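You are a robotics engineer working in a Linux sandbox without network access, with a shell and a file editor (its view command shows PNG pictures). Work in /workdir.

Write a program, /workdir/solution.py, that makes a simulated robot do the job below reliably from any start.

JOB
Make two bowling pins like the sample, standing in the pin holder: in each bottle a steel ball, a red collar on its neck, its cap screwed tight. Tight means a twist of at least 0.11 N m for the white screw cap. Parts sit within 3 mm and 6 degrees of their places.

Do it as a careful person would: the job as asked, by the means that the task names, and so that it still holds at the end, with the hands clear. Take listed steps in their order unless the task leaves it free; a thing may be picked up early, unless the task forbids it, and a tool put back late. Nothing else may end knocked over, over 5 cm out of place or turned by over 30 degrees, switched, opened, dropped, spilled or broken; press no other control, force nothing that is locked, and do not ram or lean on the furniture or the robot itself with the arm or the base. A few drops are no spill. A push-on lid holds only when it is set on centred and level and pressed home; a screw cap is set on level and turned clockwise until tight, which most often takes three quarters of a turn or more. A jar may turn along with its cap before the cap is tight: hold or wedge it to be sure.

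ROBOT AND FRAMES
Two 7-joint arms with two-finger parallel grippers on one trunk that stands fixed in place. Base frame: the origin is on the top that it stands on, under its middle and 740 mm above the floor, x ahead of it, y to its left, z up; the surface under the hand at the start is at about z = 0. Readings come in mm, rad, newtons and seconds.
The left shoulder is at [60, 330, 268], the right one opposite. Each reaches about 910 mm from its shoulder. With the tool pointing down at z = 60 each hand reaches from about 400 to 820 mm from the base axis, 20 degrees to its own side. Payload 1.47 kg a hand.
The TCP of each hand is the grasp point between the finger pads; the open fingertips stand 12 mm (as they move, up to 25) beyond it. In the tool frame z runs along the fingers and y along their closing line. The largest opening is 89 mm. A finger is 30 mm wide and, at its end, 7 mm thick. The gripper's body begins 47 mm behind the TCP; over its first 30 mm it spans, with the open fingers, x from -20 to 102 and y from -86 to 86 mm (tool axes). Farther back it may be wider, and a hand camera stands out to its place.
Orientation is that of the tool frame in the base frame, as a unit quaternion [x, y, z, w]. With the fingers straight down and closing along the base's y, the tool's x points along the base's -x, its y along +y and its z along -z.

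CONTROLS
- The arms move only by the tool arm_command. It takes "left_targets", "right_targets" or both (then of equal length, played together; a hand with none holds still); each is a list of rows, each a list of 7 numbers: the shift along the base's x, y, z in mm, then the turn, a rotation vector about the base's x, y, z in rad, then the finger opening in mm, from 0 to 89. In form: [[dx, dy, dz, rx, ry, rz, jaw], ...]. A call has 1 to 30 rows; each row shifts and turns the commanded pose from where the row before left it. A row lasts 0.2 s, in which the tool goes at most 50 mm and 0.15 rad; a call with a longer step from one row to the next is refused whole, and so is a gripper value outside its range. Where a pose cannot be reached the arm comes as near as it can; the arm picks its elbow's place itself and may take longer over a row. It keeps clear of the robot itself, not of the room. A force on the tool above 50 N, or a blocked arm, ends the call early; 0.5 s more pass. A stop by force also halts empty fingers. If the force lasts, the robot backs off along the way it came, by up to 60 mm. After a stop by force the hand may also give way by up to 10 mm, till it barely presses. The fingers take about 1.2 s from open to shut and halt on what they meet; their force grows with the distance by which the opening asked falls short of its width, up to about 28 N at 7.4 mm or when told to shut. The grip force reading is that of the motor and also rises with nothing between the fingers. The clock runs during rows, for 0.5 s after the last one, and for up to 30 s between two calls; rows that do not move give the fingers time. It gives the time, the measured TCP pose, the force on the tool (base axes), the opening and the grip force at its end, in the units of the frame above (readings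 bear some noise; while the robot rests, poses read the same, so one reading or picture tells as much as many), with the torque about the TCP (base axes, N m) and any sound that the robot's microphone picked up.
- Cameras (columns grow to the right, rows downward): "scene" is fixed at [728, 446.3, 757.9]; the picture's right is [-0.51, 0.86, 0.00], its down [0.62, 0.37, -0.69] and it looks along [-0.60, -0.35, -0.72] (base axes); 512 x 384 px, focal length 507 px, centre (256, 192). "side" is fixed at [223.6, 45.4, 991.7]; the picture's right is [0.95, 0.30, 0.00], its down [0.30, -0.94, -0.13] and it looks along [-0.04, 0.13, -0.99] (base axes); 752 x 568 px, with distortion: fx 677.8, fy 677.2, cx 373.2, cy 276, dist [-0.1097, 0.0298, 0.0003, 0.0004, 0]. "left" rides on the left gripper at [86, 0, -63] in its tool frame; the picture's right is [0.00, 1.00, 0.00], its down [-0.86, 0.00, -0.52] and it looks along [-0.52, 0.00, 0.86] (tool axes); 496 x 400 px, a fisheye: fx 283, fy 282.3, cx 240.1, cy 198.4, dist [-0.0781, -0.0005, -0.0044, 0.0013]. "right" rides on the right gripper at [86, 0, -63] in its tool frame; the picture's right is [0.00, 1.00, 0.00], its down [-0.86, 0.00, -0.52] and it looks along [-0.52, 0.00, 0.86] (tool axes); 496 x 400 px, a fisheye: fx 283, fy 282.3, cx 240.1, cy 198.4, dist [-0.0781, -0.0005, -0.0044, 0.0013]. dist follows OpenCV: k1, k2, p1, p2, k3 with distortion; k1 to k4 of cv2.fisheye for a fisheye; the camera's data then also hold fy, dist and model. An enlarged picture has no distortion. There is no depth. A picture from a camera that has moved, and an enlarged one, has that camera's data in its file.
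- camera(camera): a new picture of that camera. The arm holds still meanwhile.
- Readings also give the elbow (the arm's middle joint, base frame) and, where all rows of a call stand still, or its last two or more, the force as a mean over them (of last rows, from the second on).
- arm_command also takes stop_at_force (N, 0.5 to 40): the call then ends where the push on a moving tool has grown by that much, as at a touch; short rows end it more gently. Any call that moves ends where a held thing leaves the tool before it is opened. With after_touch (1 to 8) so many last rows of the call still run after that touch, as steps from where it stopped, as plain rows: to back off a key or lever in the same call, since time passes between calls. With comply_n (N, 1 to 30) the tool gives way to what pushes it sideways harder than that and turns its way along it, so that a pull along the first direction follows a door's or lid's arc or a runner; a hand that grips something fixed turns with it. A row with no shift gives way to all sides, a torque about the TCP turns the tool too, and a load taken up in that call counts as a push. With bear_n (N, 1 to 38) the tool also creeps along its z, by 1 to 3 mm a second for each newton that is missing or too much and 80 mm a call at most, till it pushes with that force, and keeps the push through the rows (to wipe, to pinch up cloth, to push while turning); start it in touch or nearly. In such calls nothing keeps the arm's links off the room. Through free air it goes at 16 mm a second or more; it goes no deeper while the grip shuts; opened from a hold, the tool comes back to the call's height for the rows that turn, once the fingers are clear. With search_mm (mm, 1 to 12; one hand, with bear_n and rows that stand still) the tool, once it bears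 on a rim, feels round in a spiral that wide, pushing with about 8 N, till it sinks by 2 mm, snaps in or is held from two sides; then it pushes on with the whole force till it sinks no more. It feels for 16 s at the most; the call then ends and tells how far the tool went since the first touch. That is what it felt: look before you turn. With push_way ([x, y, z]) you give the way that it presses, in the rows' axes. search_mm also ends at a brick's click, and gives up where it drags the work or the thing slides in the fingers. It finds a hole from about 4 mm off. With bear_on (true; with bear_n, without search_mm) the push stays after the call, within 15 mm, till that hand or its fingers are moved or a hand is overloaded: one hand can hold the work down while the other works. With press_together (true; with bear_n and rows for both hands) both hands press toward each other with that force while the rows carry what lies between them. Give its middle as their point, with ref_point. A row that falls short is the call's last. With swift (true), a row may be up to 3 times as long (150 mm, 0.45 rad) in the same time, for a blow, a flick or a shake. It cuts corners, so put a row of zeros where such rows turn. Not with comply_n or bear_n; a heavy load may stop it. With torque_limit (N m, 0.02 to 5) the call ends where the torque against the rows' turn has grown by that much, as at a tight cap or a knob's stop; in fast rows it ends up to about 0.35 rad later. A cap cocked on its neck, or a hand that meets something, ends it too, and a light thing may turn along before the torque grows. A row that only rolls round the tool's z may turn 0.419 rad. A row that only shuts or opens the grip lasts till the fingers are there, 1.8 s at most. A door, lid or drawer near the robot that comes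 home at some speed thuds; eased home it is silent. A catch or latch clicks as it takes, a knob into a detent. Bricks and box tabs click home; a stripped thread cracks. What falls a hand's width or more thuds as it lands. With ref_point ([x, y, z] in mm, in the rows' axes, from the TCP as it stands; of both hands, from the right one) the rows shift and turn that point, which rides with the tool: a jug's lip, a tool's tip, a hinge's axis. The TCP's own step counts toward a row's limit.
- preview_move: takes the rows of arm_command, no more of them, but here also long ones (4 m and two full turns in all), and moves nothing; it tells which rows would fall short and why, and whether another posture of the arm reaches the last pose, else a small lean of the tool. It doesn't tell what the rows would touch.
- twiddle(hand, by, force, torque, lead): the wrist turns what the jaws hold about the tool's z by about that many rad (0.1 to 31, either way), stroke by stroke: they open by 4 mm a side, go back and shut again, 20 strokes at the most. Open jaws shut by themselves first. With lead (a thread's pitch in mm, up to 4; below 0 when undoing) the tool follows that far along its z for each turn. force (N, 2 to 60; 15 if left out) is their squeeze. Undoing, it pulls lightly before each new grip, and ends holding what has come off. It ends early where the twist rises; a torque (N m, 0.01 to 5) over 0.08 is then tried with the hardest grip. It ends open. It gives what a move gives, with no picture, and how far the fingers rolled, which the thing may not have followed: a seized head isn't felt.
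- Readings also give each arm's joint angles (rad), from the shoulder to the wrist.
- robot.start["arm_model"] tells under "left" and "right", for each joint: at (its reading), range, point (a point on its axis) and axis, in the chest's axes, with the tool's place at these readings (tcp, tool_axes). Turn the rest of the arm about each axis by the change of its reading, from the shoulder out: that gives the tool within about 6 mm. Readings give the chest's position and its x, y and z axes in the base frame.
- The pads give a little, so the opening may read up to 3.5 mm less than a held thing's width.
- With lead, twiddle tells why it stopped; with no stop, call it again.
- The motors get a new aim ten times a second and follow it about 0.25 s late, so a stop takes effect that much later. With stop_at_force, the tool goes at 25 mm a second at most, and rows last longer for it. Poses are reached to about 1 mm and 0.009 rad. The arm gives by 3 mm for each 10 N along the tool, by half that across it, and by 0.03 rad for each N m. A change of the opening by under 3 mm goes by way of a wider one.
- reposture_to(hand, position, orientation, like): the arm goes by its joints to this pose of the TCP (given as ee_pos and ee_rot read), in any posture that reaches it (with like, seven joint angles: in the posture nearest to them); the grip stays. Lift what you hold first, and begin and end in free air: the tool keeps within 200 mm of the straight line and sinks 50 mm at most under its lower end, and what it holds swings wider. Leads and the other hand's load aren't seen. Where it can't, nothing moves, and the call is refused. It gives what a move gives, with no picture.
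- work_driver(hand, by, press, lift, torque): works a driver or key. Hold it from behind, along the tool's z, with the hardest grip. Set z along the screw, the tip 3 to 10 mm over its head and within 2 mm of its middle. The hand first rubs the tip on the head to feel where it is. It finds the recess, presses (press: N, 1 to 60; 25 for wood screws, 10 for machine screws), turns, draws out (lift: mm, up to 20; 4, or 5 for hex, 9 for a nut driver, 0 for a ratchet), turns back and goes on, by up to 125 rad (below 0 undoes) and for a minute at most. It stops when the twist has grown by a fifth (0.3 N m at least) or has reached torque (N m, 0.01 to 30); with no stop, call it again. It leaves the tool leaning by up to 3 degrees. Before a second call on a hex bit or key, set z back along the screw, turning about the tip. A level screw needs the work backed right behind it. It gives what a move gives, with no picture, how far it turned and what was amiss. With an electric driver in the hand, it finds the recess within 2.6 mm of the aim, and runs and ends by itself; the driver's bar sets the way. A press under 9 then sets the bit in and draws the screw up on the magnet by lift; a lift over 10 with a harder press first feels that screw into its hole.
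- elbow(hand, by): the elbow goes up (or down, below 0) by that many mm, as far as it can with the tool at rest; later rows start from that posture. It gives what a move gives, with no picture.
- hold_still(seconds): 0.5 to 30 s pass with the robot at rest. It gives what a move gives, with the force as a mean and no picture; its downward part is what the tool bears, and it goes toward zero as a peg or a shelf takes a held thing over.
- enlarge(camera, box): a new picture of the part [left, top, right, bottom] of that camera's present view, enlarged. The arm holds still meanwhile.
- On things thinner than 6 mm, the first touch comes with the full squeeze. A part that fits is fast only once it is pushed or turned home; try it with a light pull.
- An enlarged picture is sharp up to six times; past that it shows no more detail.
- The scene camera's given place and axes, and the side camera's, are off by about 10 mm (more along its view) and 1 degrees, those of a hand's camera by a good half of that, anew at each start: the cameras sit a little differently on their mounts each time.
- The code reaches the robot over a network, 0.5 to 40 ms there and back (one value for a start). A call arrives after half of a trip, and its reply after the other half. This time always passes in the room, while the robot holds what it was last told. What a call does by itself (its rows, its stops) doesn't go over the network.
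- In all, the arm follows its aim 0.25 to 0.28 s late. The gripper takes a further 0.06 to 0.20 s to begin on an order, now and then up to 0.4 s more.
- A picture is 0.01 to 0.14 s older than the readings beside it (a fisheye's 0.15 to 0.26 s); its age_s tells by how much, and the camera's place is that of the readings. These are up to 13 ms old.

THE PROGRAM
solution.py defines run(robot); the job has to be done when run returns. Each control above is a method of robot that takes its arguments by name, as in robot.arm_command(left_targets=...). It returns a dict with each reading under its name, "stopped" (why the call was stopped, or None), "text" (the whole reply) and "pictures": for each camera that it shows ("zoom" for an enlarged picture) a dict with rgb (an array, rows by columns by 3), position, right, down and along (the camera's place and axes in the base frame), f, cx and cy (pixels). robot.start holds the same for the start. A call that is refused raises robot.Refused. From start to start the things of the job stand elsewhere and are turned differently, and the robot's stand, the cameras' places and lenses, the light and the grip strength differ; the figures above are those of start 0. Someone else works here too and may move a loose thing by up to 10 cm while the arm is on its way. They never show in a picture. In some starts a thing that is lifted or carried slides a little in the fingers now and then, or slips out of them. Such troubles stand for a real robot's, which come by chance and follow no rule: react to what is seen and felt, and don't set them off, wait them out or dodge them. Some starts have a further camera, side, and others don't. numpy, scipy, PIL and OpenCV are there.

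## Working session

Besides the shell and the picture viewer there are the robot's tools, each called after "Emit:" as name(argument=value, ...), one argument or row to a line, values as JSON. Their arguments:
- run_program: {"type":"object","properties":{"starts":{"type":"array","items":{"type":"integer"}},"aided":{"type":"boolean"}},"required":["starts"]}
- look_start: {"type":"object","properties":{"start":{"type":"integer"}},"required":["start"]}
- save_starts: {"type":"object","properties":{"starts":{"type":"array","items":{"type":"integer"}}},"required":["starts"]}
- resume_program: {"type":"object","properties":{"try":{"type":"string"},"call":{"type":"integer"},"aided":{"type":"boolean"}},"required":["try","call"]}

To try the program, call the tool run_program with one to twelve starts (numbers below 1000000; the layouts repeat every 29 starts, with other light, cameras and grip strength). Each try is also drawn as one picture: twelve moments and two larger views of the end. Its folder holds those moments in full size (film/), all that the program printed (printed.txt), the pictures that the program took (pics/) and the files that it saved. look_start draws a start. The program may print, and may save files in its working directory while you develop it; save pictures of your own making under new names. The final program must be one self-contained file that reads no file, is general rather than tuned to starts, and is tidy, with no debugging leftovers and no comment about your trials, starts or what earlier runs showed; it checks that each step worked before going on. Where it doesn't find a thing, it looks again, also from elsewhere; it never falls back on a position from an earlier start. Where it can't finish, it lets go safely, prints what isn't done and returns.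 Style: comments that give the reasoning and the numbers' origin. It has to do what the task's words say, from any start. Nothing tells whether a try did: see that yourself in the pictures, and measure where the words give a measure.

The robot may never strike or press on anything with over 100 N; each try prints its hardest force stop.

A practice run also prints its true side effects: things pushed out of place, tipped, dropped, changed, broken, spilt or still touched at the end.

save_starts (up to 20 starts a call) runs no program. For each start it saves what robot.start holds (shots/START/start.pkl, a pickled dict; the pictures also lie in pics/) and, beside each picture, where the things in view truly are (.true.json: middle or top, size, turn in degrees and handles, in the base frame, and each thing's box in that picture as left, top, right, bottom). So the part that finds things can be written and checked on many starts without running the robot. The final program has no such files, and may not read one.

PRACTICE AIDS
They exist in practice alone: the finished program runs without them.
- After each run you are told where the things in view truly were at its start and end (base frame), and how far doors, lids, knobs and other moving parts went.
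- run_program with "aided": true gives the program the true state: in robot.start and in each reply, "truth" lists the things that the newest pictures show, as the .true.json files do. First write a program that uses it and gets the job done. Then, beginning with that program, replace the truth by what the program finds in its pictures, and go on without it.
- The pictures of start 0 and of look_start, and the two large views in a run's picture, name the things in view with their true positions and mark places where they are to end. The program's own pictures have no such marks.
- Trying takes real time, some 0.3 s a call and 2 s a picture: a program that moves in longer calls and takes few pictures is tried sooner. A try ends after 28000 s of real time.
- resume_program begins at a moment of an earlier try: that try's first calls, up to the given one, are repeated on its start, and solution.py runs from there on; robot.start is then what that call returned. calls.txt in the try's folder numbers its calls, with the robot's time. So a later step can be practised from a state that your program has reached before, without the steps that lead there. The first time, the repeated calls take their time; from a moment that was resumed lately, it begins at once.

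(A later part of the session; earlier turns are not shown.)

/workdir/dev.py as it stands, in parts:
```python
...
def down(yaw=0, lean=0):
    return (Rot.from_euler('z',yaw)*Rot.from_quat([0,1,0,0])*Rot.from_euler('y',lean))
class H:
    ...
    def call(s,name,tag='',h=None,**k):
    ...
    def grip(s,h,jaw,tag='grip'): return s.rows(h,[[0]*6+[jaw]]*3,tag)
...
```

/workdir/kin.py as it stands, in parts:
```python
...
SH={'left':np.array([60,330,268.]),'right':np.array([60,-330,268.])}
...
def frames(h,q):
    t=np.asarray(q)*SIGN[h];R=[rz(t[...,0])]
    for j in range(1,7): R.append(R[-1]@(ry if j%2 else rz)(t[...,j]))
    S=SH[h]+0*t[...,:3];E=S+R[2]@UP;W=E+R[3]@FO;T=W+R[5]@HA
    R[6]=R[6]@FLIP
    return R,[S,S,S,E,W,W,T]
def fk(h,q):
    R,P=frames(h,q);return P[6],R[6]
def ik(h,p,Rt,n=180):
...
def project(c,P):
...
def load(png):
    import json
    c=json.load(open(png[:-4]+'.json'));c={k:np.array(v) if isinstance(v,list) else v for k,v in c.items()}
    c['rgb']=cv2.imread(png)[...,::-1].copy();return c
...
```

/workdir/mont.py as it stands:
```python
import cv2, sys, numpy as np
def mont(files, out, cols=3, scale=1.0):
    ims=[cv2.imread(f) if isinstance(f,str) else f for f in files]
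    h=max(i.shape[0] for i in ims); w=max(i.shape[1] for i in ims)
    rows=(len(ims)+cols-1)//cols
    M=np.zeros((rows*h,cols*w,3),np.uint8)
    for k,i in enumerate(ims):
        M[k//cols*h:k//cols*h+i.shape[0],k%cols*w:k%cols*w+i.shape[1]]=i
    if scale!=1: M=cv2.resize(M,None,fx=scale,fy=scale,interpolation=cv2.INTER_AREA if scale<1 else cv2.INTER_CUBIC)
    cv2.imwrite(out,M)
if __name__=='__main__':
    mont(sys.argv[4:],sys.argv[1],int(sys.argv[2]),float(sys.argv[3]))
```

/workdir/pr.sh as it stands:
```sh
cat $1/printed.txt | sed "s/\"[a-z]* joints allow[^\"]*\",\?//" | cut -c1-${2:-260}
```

View /workdir/v/a.png

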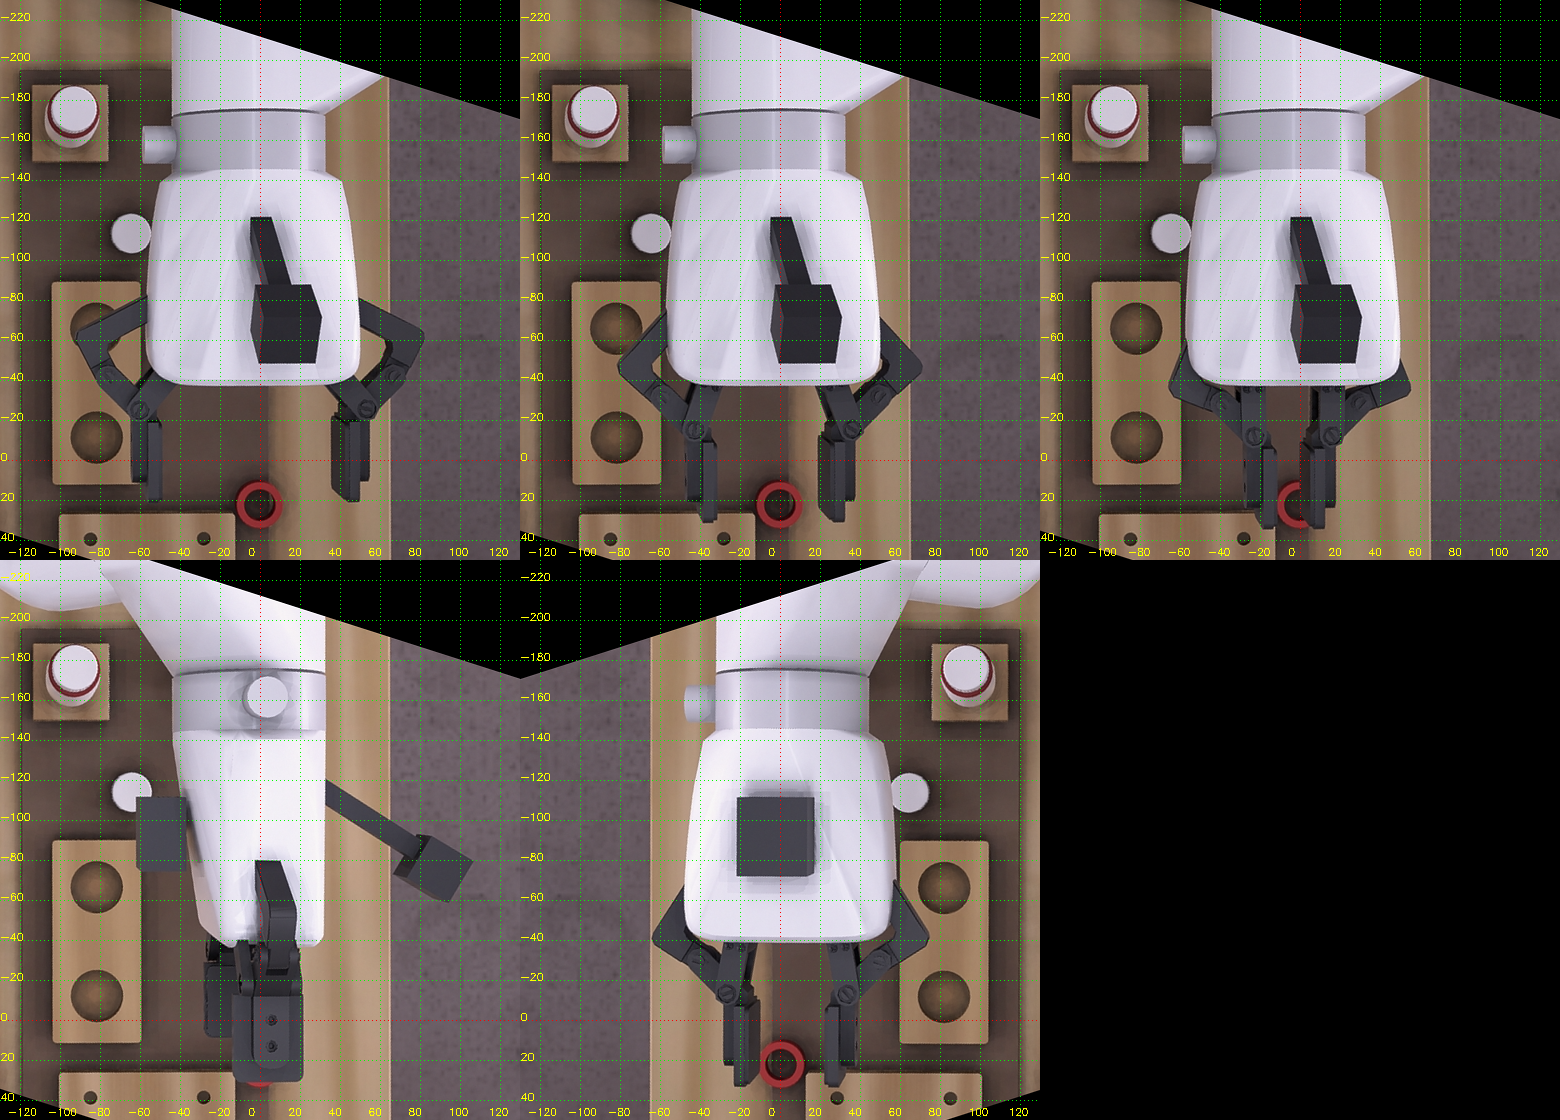

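```bash
cd /workdir; cat > t3.py <<'E'
# coarse visual hull of the arm links from start pictures is hard (white on white); look at enlarged crops with link frames instead
from kin import *
from mont import mont
import pickle,sys
def chain(*pts):
    out=[]
    for a,b in zip(pts,pts[1:]):
        a,b=np.array(a,float),np.array(b,float);n=int(np.ceil(np.linalg.norm(a[:3]-b[:3])/30))
        out+=[a+(b-a)*k/n for k in range(n+1)]
    return np.array(out)
LINKS={0:chain((0,0,-230,50),(0,0,0,50),(0,30,0,50)),
 1:chain((0,70,0,48),(0,70,60,42),(0,20,110,45),(0,0,130,45),(0,0,160,45)),
 2:chain((0,0,170,44),(20,0,230,45),(52,0,293,46),(52,-30,293,46)),
 3:chain((0,-65,0,44),(-60,-65,70,38),(-77,0,140,40),(-77,0,180,40)),
 4:chain((0,0,-160,40),(0,0,-110,40),(0,55,-60,30),(0,55,0,36)),
 5:chain((0,15,0,40),(0,0,0,40),(-76,0,0,42),(-76,0,60,40))}
def draw(im,c,h,q):
    R,P=frames(h,q)
    for j,S in LINKS.items():
        C=P[j]+S[:,:3]@R[j].T
        for cc,r in zip(C,S[:,3]):
            d=(cc-c['position'])@c['along']
            if d>100:
                u=project(c,cc);cv2.circle(im,(int(u[0]),int(u[1])),int(r*c['f']/d),[(0,0,255),(0,200,0),(255,0,0),(0,200,200),(255,0,255),(255,200,0)][j],1)
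if __name__=='__main__':
  ims=[]
  for s in (2,12,13,22,7,16):
    d=pickle.load(open(f'shots/{s}/start.pkl','rb'))
    c=load(f'shots/{s}/pics/000_side.png');im=c['rgb'][...,::-1].copy()
    for h in SH: draw(im,c,h,d['arm_model'][h]['at'])
    ims.append(im)
  mont(ims,'v/a.png',2)
E
python3 t3.py
```

```text
(no output)
```

View /workdir/v/a.png

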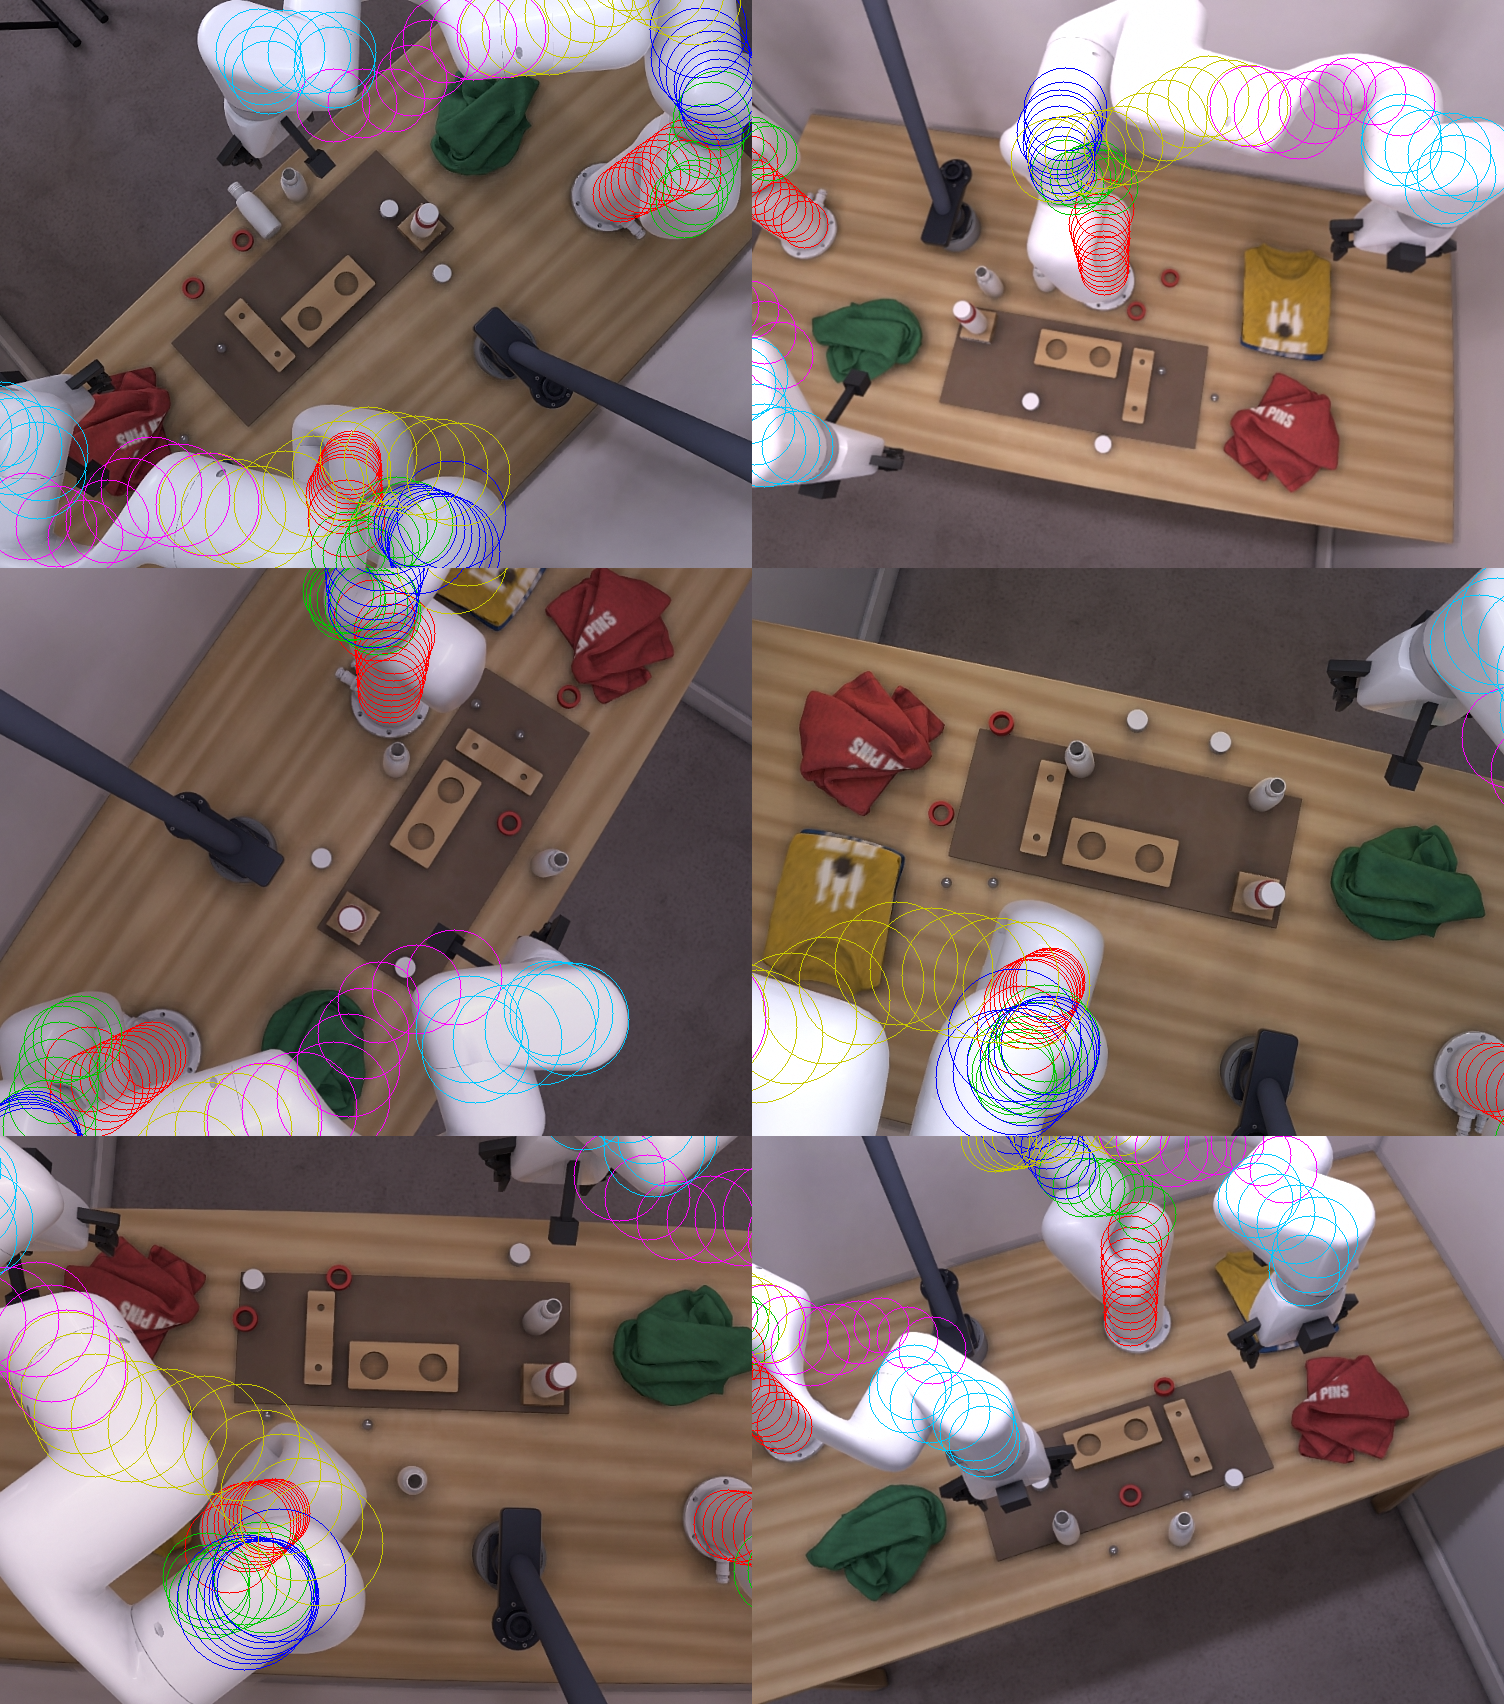

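```bash
cd /workdir; cat > solution.py <<'E'
import sys,pickle; sys.path.insert(0,'/workdir')
from dev import *
import kin
def run(robot):
    s=H(robot); R='right'; L='left'
    log=[]
    def Q(h): return np.array(s.r[h+'_joint angles'])
    def toq(h,like):
        p,Rm=kin.fk(h,np.array(like,float)); q0=Q(h); t0=s.r['t']
        try: s.call('reposture_to','rep',hand=h,position=list(map(float,p)),orientation=list(map(float,Rot.from_matrix(Rm).as_quat())),like=list(map(float,like)))
        except robot.Refused as e: print('REFUSED',e)
        print('    like',np.array(like),'got',Q(h),'dq',np.abs(like-q0).max(),'dt',s.r['t']-t0)
    # right camera looks along +y
    za=np.array([0,.856,-.517]);xa=np.array([0,-.517,-.856]);xa=-xa
    al=np.array([-.25,1,0]);al/=np.linalg.norm(al);up=np.array([0,0,1.])
    za=.856*al+.517*(-up)*(-1)*(-1)
    xa=-.517*al+.856*up
    za=.856*al+.517*up*(+1)
    xa=-.517*al+.856*up
    za=np.cross(xa,np.cross(al*.856+up*.517,xa));za/=np.linalg.norm(za)
    Rm=np.c_[xa,np.cross(za,xa),za]
    S=kin.ik(R,np.array([400,-200,420.]),Rm,720); toq(R,S[np.argmin(-kin.frames(R,S)[1][3][:,2]+30*np.abs(S-Q(R)).sum(1))])
    for q in ([0,0,0,1.8,0,1.34,0],[-.8,0,0,1.8,0,1.34,0],[-1.57,0,0,1.8,0,1.34,0],[-1.57,0,0,0.6,0,1.0,0],[0,0,0,0.6,0,1.0,0],[1.2,0,0,0.6,0,1.0,0],[0,0,0,1.8,1.57,1.34,0],[0,0,1.0,1.8,0,1.34,0]):
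        toq(L,np.array(q)); s.grip(L,89)
        c=s.call('camera',camera=R)['pictures'][R]
        z=s.call('enlarge',camera=R,box=[60,20,420,300])['pictures']['zoom']
        log.append((Q(L),Q(R),c,z,s.call('camera',camera='side')['pictures']['side'],s.call('camera',camera='scene')['pictures']['scene']))
    pickle.dump(log,open('log.pkl','wb'))
E
```

```text
(no output)
```

Emit:
run_program(
  starts=[16],
)

```text
start 16: the program ran to its end; ended at 30 s after 49 calls; force stops 0; side effects: none; picture: runs/006_start16/film.png
truly, at the start (base frame, mm): empty white bottle middle [404.0, 86.0, 62.0], turned 154.0 degrees; steel ball middle [408.0, 297.0, 14.0], turned -27.0 degrees; red collar middle [377.0, 206.0, 11.0], turned 5.0 degrees; empty white bottle middle [466.0, 263.0, 56.0], turned 118.0 degrees; steel ball middle [455.0, 149.0, 8.0], turned -122.0 degrees; red collar middle [204.0, 331.0, 10.0], turned -82.0 degrees; white screw cap middle [408.0, 382.0, 16.0], turned 48.0 degrees; white screw cap middle [303.0, 68.0, 16.0], turned -28.0 degrees; pin work board middle [310.0, 210.0, 73.0], turned 90.0 degrees; pin holder middle [270.0, 210.0, 15.0], turned 90.0 degrees; green long-sleeved shirt middle [319.0, -201.0, 26.0]; red t-shirt middle [348.0, 630.0, 22.0]; folded t-shirt middle [89.0, 600.0, 31.0], turned 91.0 degrees
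truly, at the end (base frame, mm): empty white bottle middle [404.0, 86.0, 62.0], turned 154.0 degrees; steel ball middle [408.0, 297.0, 14.0], turned -27.0 degrees; red collar middle [377.0, 206.0, 11.0], turned 5.0 degrees; empty white bottle middle [466.0, 263.0, 56.0], turned 118.0 degrees; steel ball middle [455.0, 149.0, 8.0], turned -122.0 degrees; red collar middle [204.0, 331.0, 10.0], turned -82.0 degrees; white screw cap middle [408.0, 382.0, 16.0], turned 48.0 degrees; white screw cap middle [303.0, 68.0, 16.0], turned -28.0 degrees; pin work board middle [310.0, 210.0, 73.0], turned 90.0 degrees; pin holder middle [270.0, 210.0, 15.0], turned 90.0 degrees; green long-sleeved shirt middle [319.0, -201.0, 26.0]
 0.  ] dq 1.1989999999999998 dt 2.3000000000000007
[grip] t=17.2 left p=[60.3, 761.1, 956.8] q=[0.507, 0.508, 0.493, -0.492] F=[-0.21, -0.06, -0.04] T=[-0.03, 0.03, -0.02] w=88.7 g=0.0 stop=None ["left joints allow a turn about the tool's z of: [2.967, -2.967]"]
[] ['taken']
[] ['0.84 times; it has an f, cx and cy of its own']
[] ['taken']
[] ['taken']
[rep] t=19.5 left p=[490.2, 329.0, 956.1] q=[0.718, 0.0, 0.696, 0.0] F=[-0.2, 0.4, 0.1] T=[0.01, -0.01, 0.0] w=88.7 g=0.0 stop=None []
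    like [0.  0.  0.  0.6 0.  1.  0. ] got [-0.41  0.01  0.42  0.58 -0.02  1.01  0.01] dq 1.299 dt 2.3000000000000007
[grip] t=20.6 left p=[491.1, 330.2, 955.9] q=[0.719, 0.0, 0.695, 0.0] F=[-0.35, -0.01, 0.19] T=[0.01, -0.01, -0.01] w=88.7 g=0.0 stop=None ["left joints allow a turn about the tool's z of: [2.967, -2.967]"]
[] ['taken']
[] ['0.84 times; it has an f, cx and cy of its own']
[] ['taken']
[] ['taken']
[rep] t=23.2 left p=[216.0, -71.5, 956.2] q=[0.592, -0.406, 0.575, 0.393] F=[0.1, 0.3, -0.3] T=[-0.01, 0.0, -0.03] w=88.7 g=0.1 stop=None []
    like [1.2 0.  0.  0.6 0.  1.  0. ] got [ 0.24 -0.    0.96  0.6   0.01  1.   -0.01] dq 1.6099999999999999 dt 2.599999999999998
[grip] t=24.4 left p=[216.0, -71.5, 956.1] q=[0.592, -0.406, 0.575, 0.393] F=[0.14, 0.12, 0.06] T=[-0.01, 0.01, -0.02] w=88.7 g=0.0 stop=None ["left joints allow a turn about the tool's z of: [2.967, -2.967]"]
[] ['taken']
[] ['0.84 times; it has an f, cx and cy of its own']
[] ['taken']
[] ['taken']
[rep] t=27.0 left p=[590.5, 107.6, 528.5] q=[0.706, 0.163, 0.002, 0.689] F=[-0.3, 0.6, -1.2] T=[0.01, -0.03, 0.02] w=88.7 g=0.1 stop=None []
    like [0.   0.   0.   1.8  1.57 1.34 0.  ] got [-0.32 -0.    0.32  1.81  1.58  1.34 -0.  ] dq 1.554 dt 2.6000000000000014
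[grip] t=28.1 left p=[590.6, 107.3, 529.0] q=[0.707, 0.161, 0.002, 0.689] F=[-0.2, 0.04, -0.26] T=[-0.03, 0.0, 0.0] w=88.7 g=0.2 stop=None ["left joints allow a turn about the tool's z of: [2.967, -2.967]"]
[] ['taken']
[] ['0.84 times; it has an f, cx and cy of its own']
[] ['taken']
[] ['taken']
REFUSED it found no way there; nothing moved
    like [0.   0.   1.   1.8  0.   1.34 0.  ] got [-0.32 -0.    0.32  1.8   1.57  1.34 -0.  ] dq 1.574 dt 0.0
[grip] t=29.4 left p=[590.6, 107.3, 529.0] q=[0.707, 0.161, 0.002, 0.689] F=[0.16, -0.08, 0.07] T=[0.0, -0.03, 0.01] w=88.7 g=0.1 stop=None ["left joints allow a turn about the tool's z of: [2.967, -2.967]"]
[] ['taken']
[] ['0.84 times; it has an f, cx and cy of its own']
[] ['taken']
[] ['taken']
```

```bash
cd /workdir; d=$(ls -d runs/* | tail -1); echo $d; bash pr.sh $d | grep  "like\|REF"; python3 - <<E
import pickle
from mont import mont
log=pickle.load(open('$d/log.pkl','rb'))
mont([l[2]['rgb'][...,::-1] for l in log],'v/a.png',4)
E
```

```text
runs/006_start16
REFUSED it found no way there; nothing moved
    like [ 0.19  0.13 -0.53  2.34  1.56  2.39 -2.31] got [ 0.78  0.07  0.07  1.8  -0.01  1.27 -2.29] dq 1.5657286420866312 dt 0.0
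    like [0.   0.   0.   1.8  0.   1.34 0.  ] got [-0.14  0.    0.14  1.8   0.    1.34 -0.  ] dq 2.566 dt 3.7
    like [-0.8   0.    0.    1.8   0.    1.34  0.  ] got [-0.52  0.   -0.28  1.8   0.01  1.34  0.  ] dq 0.662 dt 2.4000000000000004
    like [-1.57  0.    0.    1.8   0.    1.34  0.  ] got [-0.9  -0.   -0.67  1.8   0.    1.34  0.  ] dq 1.045 dt 2.8000000000000007
    like [-1.57  0.    0.    0.6   0.    1.    0.  ] got [-1.3   0.01 -0.28  0.58  0.01  1.01  0.  ] dq 1.1989999999999998 dt 2.3000000000000007
    like [0.  0.  0.  0.6 0.  1.  0. ] got [-0.41  0.01  0.42  0.58 -0.02  1.01  0.01] dq 1.299 dt 2.3000000000000007
    like [1.2 0.  0.  0.6 0.  1.  0. ] got [ 0.24 -0.    0.96  0.6   0.01  1.   -0.01] dq 1.6099999999999999 dt 2.599999999999998
    like [0.   0.   0.   1.8  1.57 1.34 0.  ] got [-0.32 -0.    0.32  1.81  1.58  1.34 -0.  ] dq 1.554 dt 2.6000000000000014
REFUSED it found no way there; nothing moved
    like [0.   0.   1.   1.8  0.   1.34 0.  ] got [-0.32 -0.    0.32  1.8   1.57  1.34 -0.  ] dq 1.574 dt 0.0
```

View /workdir/v/a.png

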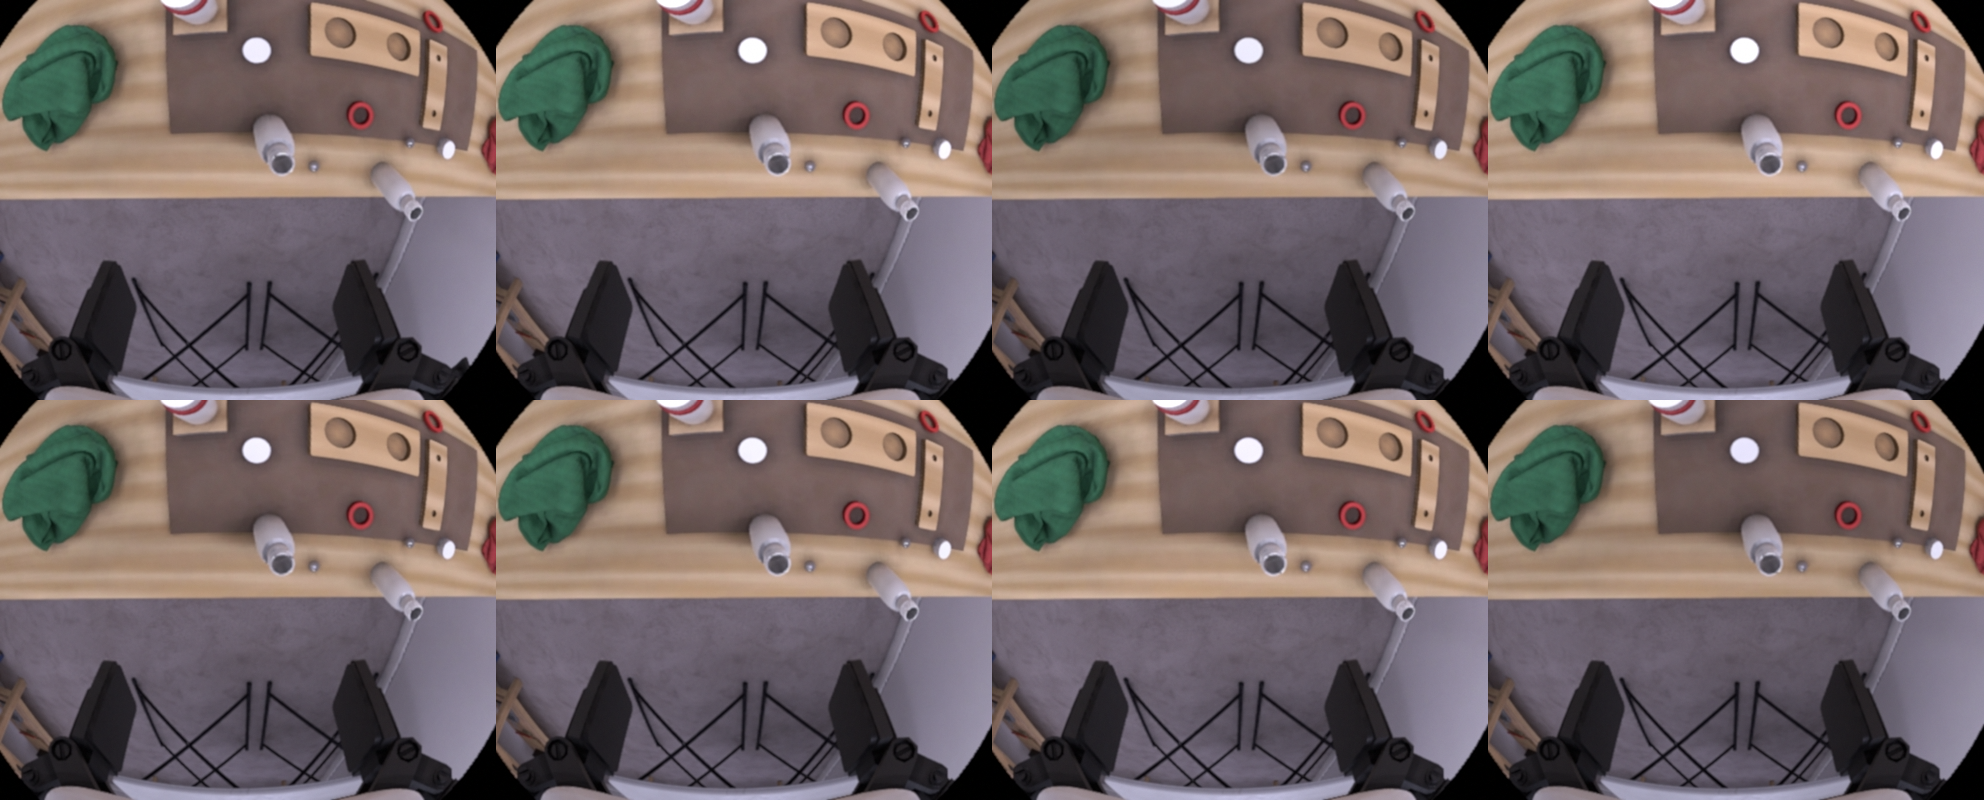

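```bash
cd /workdir; python3 - <<'E'
s=open('solution.py').read()
a=s.index('    # right camera'); b=s.index('    for q in')
s=s[:a]+"    s.go(R,[420,-150,480],Rot.from_euler('z',0.2)*Rot.from_euler('x',1.0)*down(np.pi/2)); s.grip(R,89)\n"+s[b:]
s=s.replace("[-1.57,0,0,0.6,0,1.0,0],[0,0,0,0.6,0,1.0,0],[1.2,0,0,0.6,0,1.0,0],[0,0,0,1.8,1.57,1.34,0],[0,0,1.0,1.8,0,1.34,0]","[-1.57,.5,0,1.8,0,.8,0],[-2.3,.3,0,1.8,0,1.0,0],[-.3,.3,0,1.8,1.57,1.34,0],[-.3,.3,0,1.8,-1.57,1.34,0],[0,-.5,0,2.5,0,1.14,0]").replace("[0,0,0,1.8,0,1.34,0],[-.8,0,0,1.8,0,1.34,0],[-1.57,0,0,1.8,0,1.34,0]","[0,0.25,0,1.8,0,1.09,0],[-.8,.25,0,1.8,0,1.09,0],[-1.57,0.2,0,1.2,0,1.34,0]")
s=s.replace("        z=s.call('enlarge',camera=R,box=[60,20,420,300])['pictures']['zoom']\n","        z=None\n")
open('solution.py','w').write(s)
E
```

```text
(no output)
```

Emit:
run_program(
  starts=[3],
)

```text
start 3: the program ran to its end; ended at 34 s after 42 calls; force stops 3, the hardest at 58 N; side effects: none; picture: runs/007_start3/film.png
truly, at the start (base frame, mm): empty white bottle middle [403.0, 145.0, 56.0], turned -33.0 degrees; steel ball middle [275.0, 322.0, 24.0], turned 157.0 degrees; red collar middle [265.0, 310.0, 11.0], turned 90.0 degrees; empty white bottle middle [416.0, 240.0, 56.0], turned -29.0 degrees; steel ball middle [319.0, 102.0, 14.0], turned 108.0 degrees; red collar middle [363.0, 328.0, 10.0], turned 77.0 degrees; white screw cap middle [325.0, 10.0, 16.0], turned -15.0 degrees; white screw cap middle [96.0, 141.0, 10.0], turned 164.0 degrees; red t-shirt middle [298.0, 530.0, 22.0]; pin work board middle [260.0, 110.0, 73.0], turned 90.0 degrees; pin holder middle [220.0, 110.0, 15.0], turned 90.0 degrees
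truly, at the end (base frame, mm): empty white bottle middle [403.0, 145.0, 56.0], turned -33.0 degrees; steel ball middle [275.0, 322.0, 24.0], turned 157.0 degrees; red collar middle [265.0, 310.0, 11.0], turned 90.0 degrees; empty white bottle middle [416.0, 240.0, 56.0], turned -29.0 degrees; steel ball middle [319.0, 102.0, 14.0], turned 108.0 degrees; red collar middle [363.0, 328.0, 10.0], turned 77.0 degrees; white screw cap middle [325.0, 10.0, 16.0], turned -15.0 degrees; white screw cap middle [96.0, 141.0, 10.0], turned 164.0 degrees; red t-shirt middle [298.0, 530.0, 22.0]; pin holder middle [220.0, 110.0, 15.0], turned 90.0 degrees; pin work board middle [260.0, 110.0, 73.0], turned 90.0 degrees; folded t-shirt middle [39.0, 500.0, 31.0], turned 91.0 degrees; folded t-shirt middle [40.0, 508.0, 10.0], turned 89.0 degrees
e stop); the commanded pose is now the measured one ['stops so far: 3, the hardest at 58 N', 'stopped (left hand): the force on the tool passed its limit at 52 N (the readings are from after the stop); the commanded pose is now the measured one']
    like [-2.3  0.3  0.   1.8  0.   1.   0. ] got [-0.95  0.16 -0.06  1.82 -0.09  0.95 -0.04] dq 1.3449999999999998 dt 1.2999999999999972
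[grip] t=20.6 left p=[355.2, 815.2, 255.5] q=[0.89, 0.445, 0.065, -0.078] F=[-0.01, -0.93, 0.11] T=[0.06, 0.05, -0.12] w=88.8 g=0.1 stop=None ["left joints allow a turn about the tool's z of: [2.967, -3.142]", 'stops so far: 3, the hardest at 58 N']
[] ['taken']
[] ['taken']
[] ['taken']
[rep] t=23.5 left p=[683.9, 289.5, 360.3] q=[0.653, 0.364, -0.006, 0.664] F=[-0.3, 0.5, -0.2] T=[-0.01, 0.0, 0.01] w=88.8 g=0.0 stop=None ['stops so far: 3, the hardest at 58 N']
    like [-0.3   0.3   0.    1.8   1.57  1.34  0.  ] got [-0.32  0.3   0.02  1.8   1.56  1.33  0.  ] dq 1.6380000000000001 dt 2.8999999999999986
[grip] t=24.6 left p=[683.8, 289.5, 360.4] q=[0.653, 0.365, -0.005, 0.664] F=[0.21, 0.27, 0.12] T=[-0.02, 0.0, -0.04] w=88.8 g=0.0 stop=None ["left joints allow a turn about the tool's z of: [2.967, -2.967]", 'stops so far: 3, the hardest at 58 N']
[] ['taken']
[] ['taken']
[] ['taken']
[rep] t=29.0 left p=[552.3, 715.7, 360.4] q=[0.73, -0.155, -0.204, -0.634] F=[0.0, 0.2, -0.1] T=[0.03, 0.01, -0.02] w=88.8 g=0.0 stop=None ['stops so far: 3, the hardest at 58 N']
    like [-0.3   0.3   0.    1.8  -1.57  1.34  0.  ] got [-0.28  0.3  -0.02  1.8  -1.57  1.34 -0.  ] dq 3.1340000000000003 dt 4.399999999999999
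[grip] t=30.1 left p=[552.1, 715.7, 360.2] q=[0.731, -0.154, -0.204, -0.633] F=[-0.14, -0.16, -0.17] T=[0.0, 0.01, 0.02] w=88.8 g=0.0 stop=None ["left joints allow a turn about the tool's z of: [2.967, -2.967]", 'stops so far: 3, the hardest at 58 N']
[] ['taken']
[] ['taken']
[] ['taken']
[rep] t=32.8 left p=[385.6, 329.7, 231.7] q=[1.0, -0.002, 0.002, -0.002] F=[-0.1, -0.3, 0.5] T=[0.01, 0.0, 0.04] w=88.8 g=0.0 stop=None ['stops so far: 3, the hardest at 58 N']
    like [ 0.   -0.5   0.    2.5   0.    1.14  0.  ] got [ 0.01 -0.5  -0.    2.5  -0.01  1.14  0.  ] dq 1.566 dt 2.6999999999999957
[grip] t=33.9 left p=[385.9, 330.1, 231.8] q=[1.0, -0.002, 0.001, -0.002] F=[-0.05, -0.12, 0.07] T=[-0.01, 0.01, -0.01] w=88.8 g=0.1 stop=None ["left joints allow a turn about the tool's z of: [4.189, -4.189]", 'stops so far: 3, the hardest at 58 N']
[] ['taken']
[] ['taken']
[] ['taken']
```

```bash
cd /workdir; d=$(ls -d runs/* | tail -1); echo $d; bash pr.sh $d | grep  "like\|REF"; python3 - <<E
import pickle
from mont import mont
log=pickle.load(open('$d/log.pkl','rb'))
mont([l[2]['rgb'][::-1,::-1,::-1] for l in log],'v/a.png',4)
E
```

```text
runs/007_start3
    like [0.   0.25 0.   1.8  0.   1.09 0.  ] got [-0.01  0.25  0.01  1.8  -0.    1.09  0.  ] dq 2.683 dt 3.700000000000001
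    like [-0.8   0.25  0.    1.8   0.    1.09  0.  ] got [-0.77  0.25 -0.03  1.8   0.01  1.09 -0.01] dq 0.793 dt 1.799999999999999
    like [-1.57  0.2   0.    1.2   0.    1.34  0.  ] got [-0.96  0.23 -0.02  1.67 -0.01  1.15 -0.01] dq 0.8 dt 1.299999999999999
    like [-1.57  0.5   0.    1.8   0.    0.8   0.  ] got [-0.95  0.2  -0.03  1.75 -0.04  1.02 -0.02] dq 0.6080000000000001 dt 1.1999999999999993
    like [-2.3  0.3  0.   1.8  0.   1.   0. ] got [-0.95  0.16 -0.06  1.82 -0.09  0.95 -0.04] dq 1.3449999999999998 dt 1.2999999999999972
    like [-0.3   0.3   0.    1.8   1.57  1.34  0.  ] got [-0.32  0.3   0.02  1.8   1.56  1.33  0.  ] dq 1.6380000000000001 dt 2.8999999999999986
    like [-0.3   0.3   0.    1.8  -1.57  1.34  0.  ] got [-0.28  0.3  -0.02  1.8  -1.57  1.34 -0.  ] dq 3.1340000000000003 dt 4.399999999999999
    like [ 0.   -0.5   0.    2.5   0.    1.14  0.  ] got [ 0.01 -0.5  -0.    2.5  -0.01  1.14  0.  ] dq 1.566 dt 2.6999999999999957
```

View /workdir/v/a.png

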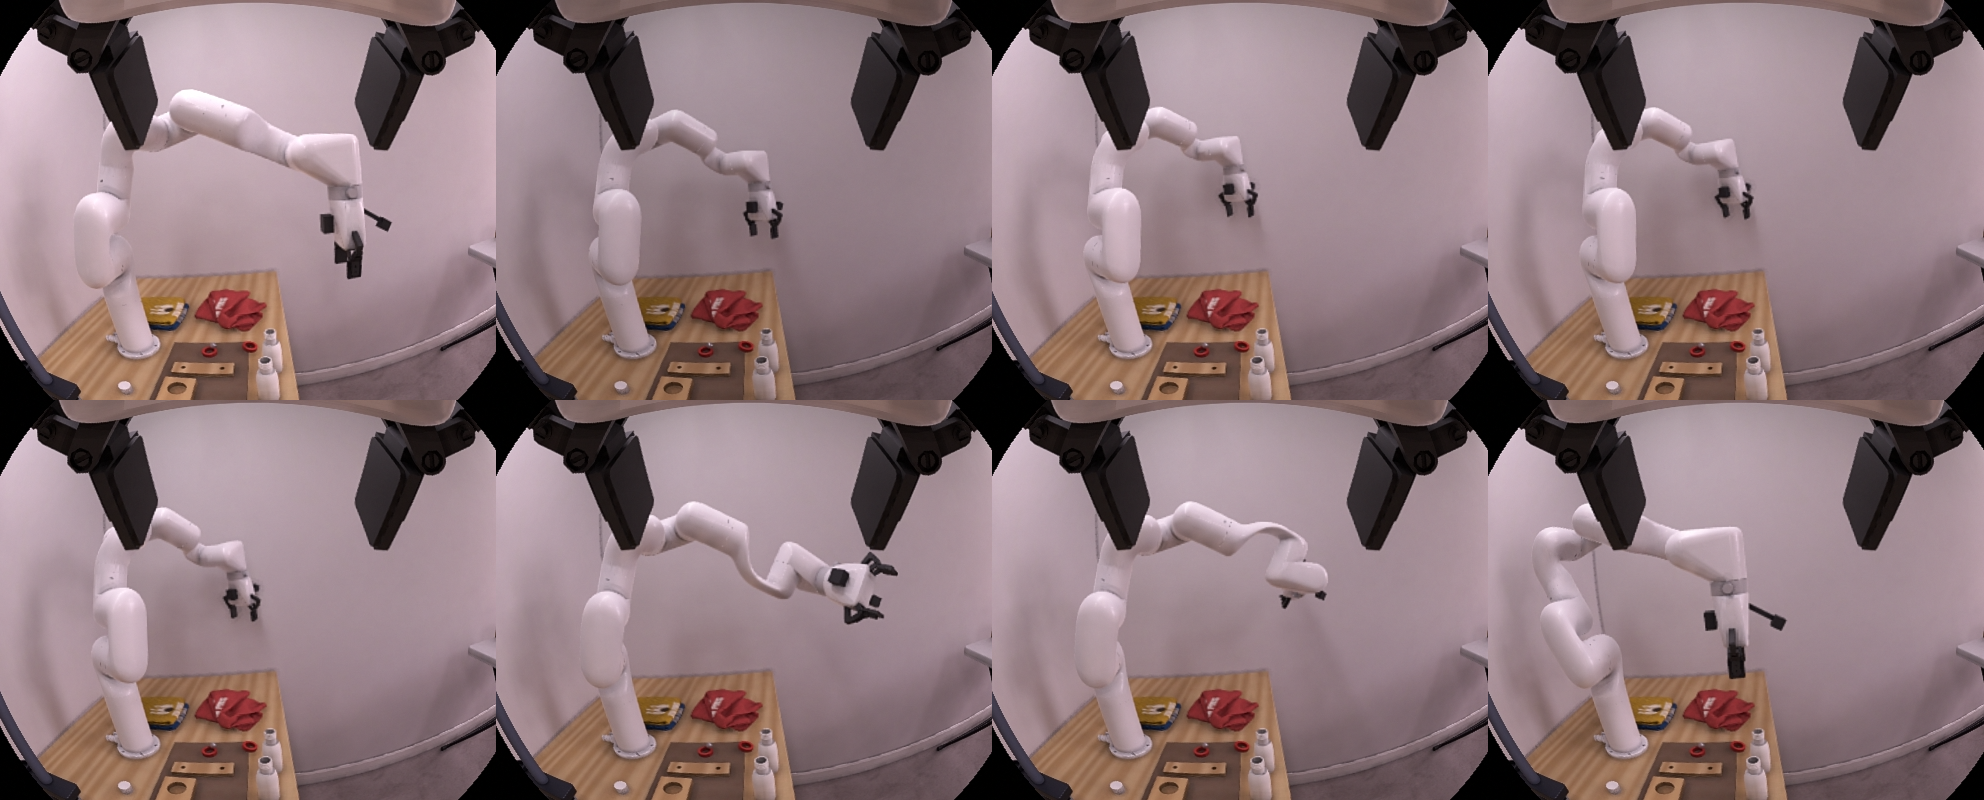

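```bash
cd /workdir; cat > t4.py <<'E'
from t3 import *
import t3
t3.LINKS.clear();t3.LINKS.update({0:chain((0,0,-240,50),(0,0,-110,50),(0,-45,-45,50),(0,-70,0,50),(0,0,0,48)),
 1:chain((0,-70,0,48),(0,-70,90,46),(0,0,110,46),(0,0,170,44)),
 2:chain((0,0,170,44),(0,15,230,44),(52,70,293,46)),
 3:chain((0,70,0,44),(-77,70,60,42),(-77,0,75,42),(-77,0,170,42)),
 4:chain((0,0,-170,42),(0,60,-100,25),(0,85,-50,25),(0,80,0,36)),
 5:chain((0,60,0,38),(0,0,0,40),(-76,0,0,42),(-76,0,60,40))})
log=pickle.load(open('runs/007_start3/log.pkl','rb'))
ims=[]
def up(c,k):
    c=dict(c);c['rgb']=cv2.resize(c['rgb'],None,fx=k,fy=k,interpolation=cv2.INTER_CUBIC)
    for a in('f','fy'):
        if a in c:c[a]*=k
    for a in('cx','cy'):c[a]=(c[a]+.5)*k-.5
    return c
for i in (0,2,5,7):
    l=log[i];c=up(l[2],2.5);im=c['rgb'][...,::-1].copy();im=cv2.convertScaleAbs(im,alpha=1.8,beta=-130);draw(im,c,'left',l[0]);ims.append(im[::-1,::-1][170:930,130:1030])
mont(ims,'v/a.png',2)
ims=[]
for s,cam in ((12,'side'),(7,'side'),(2,'side'),(0,'scene'),(22,'scene'),(1,'scene')):
    d=pickle.load(open(f'shots/{s}/start.pkl','rb'))
    c=load(f'shots/{s}/pics/000_{cam}.png');c=up(c,752/c['rgb'].shape[1]);im=c['rgb'][...,::-1].copy()
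    for h in SH: draw(im,c,h,d['arm_model'][h]['at'])
    ims.append(im)
mont(ims,'v/b.png',2)
E
python3 t4.py
```

```text
(no output)
```

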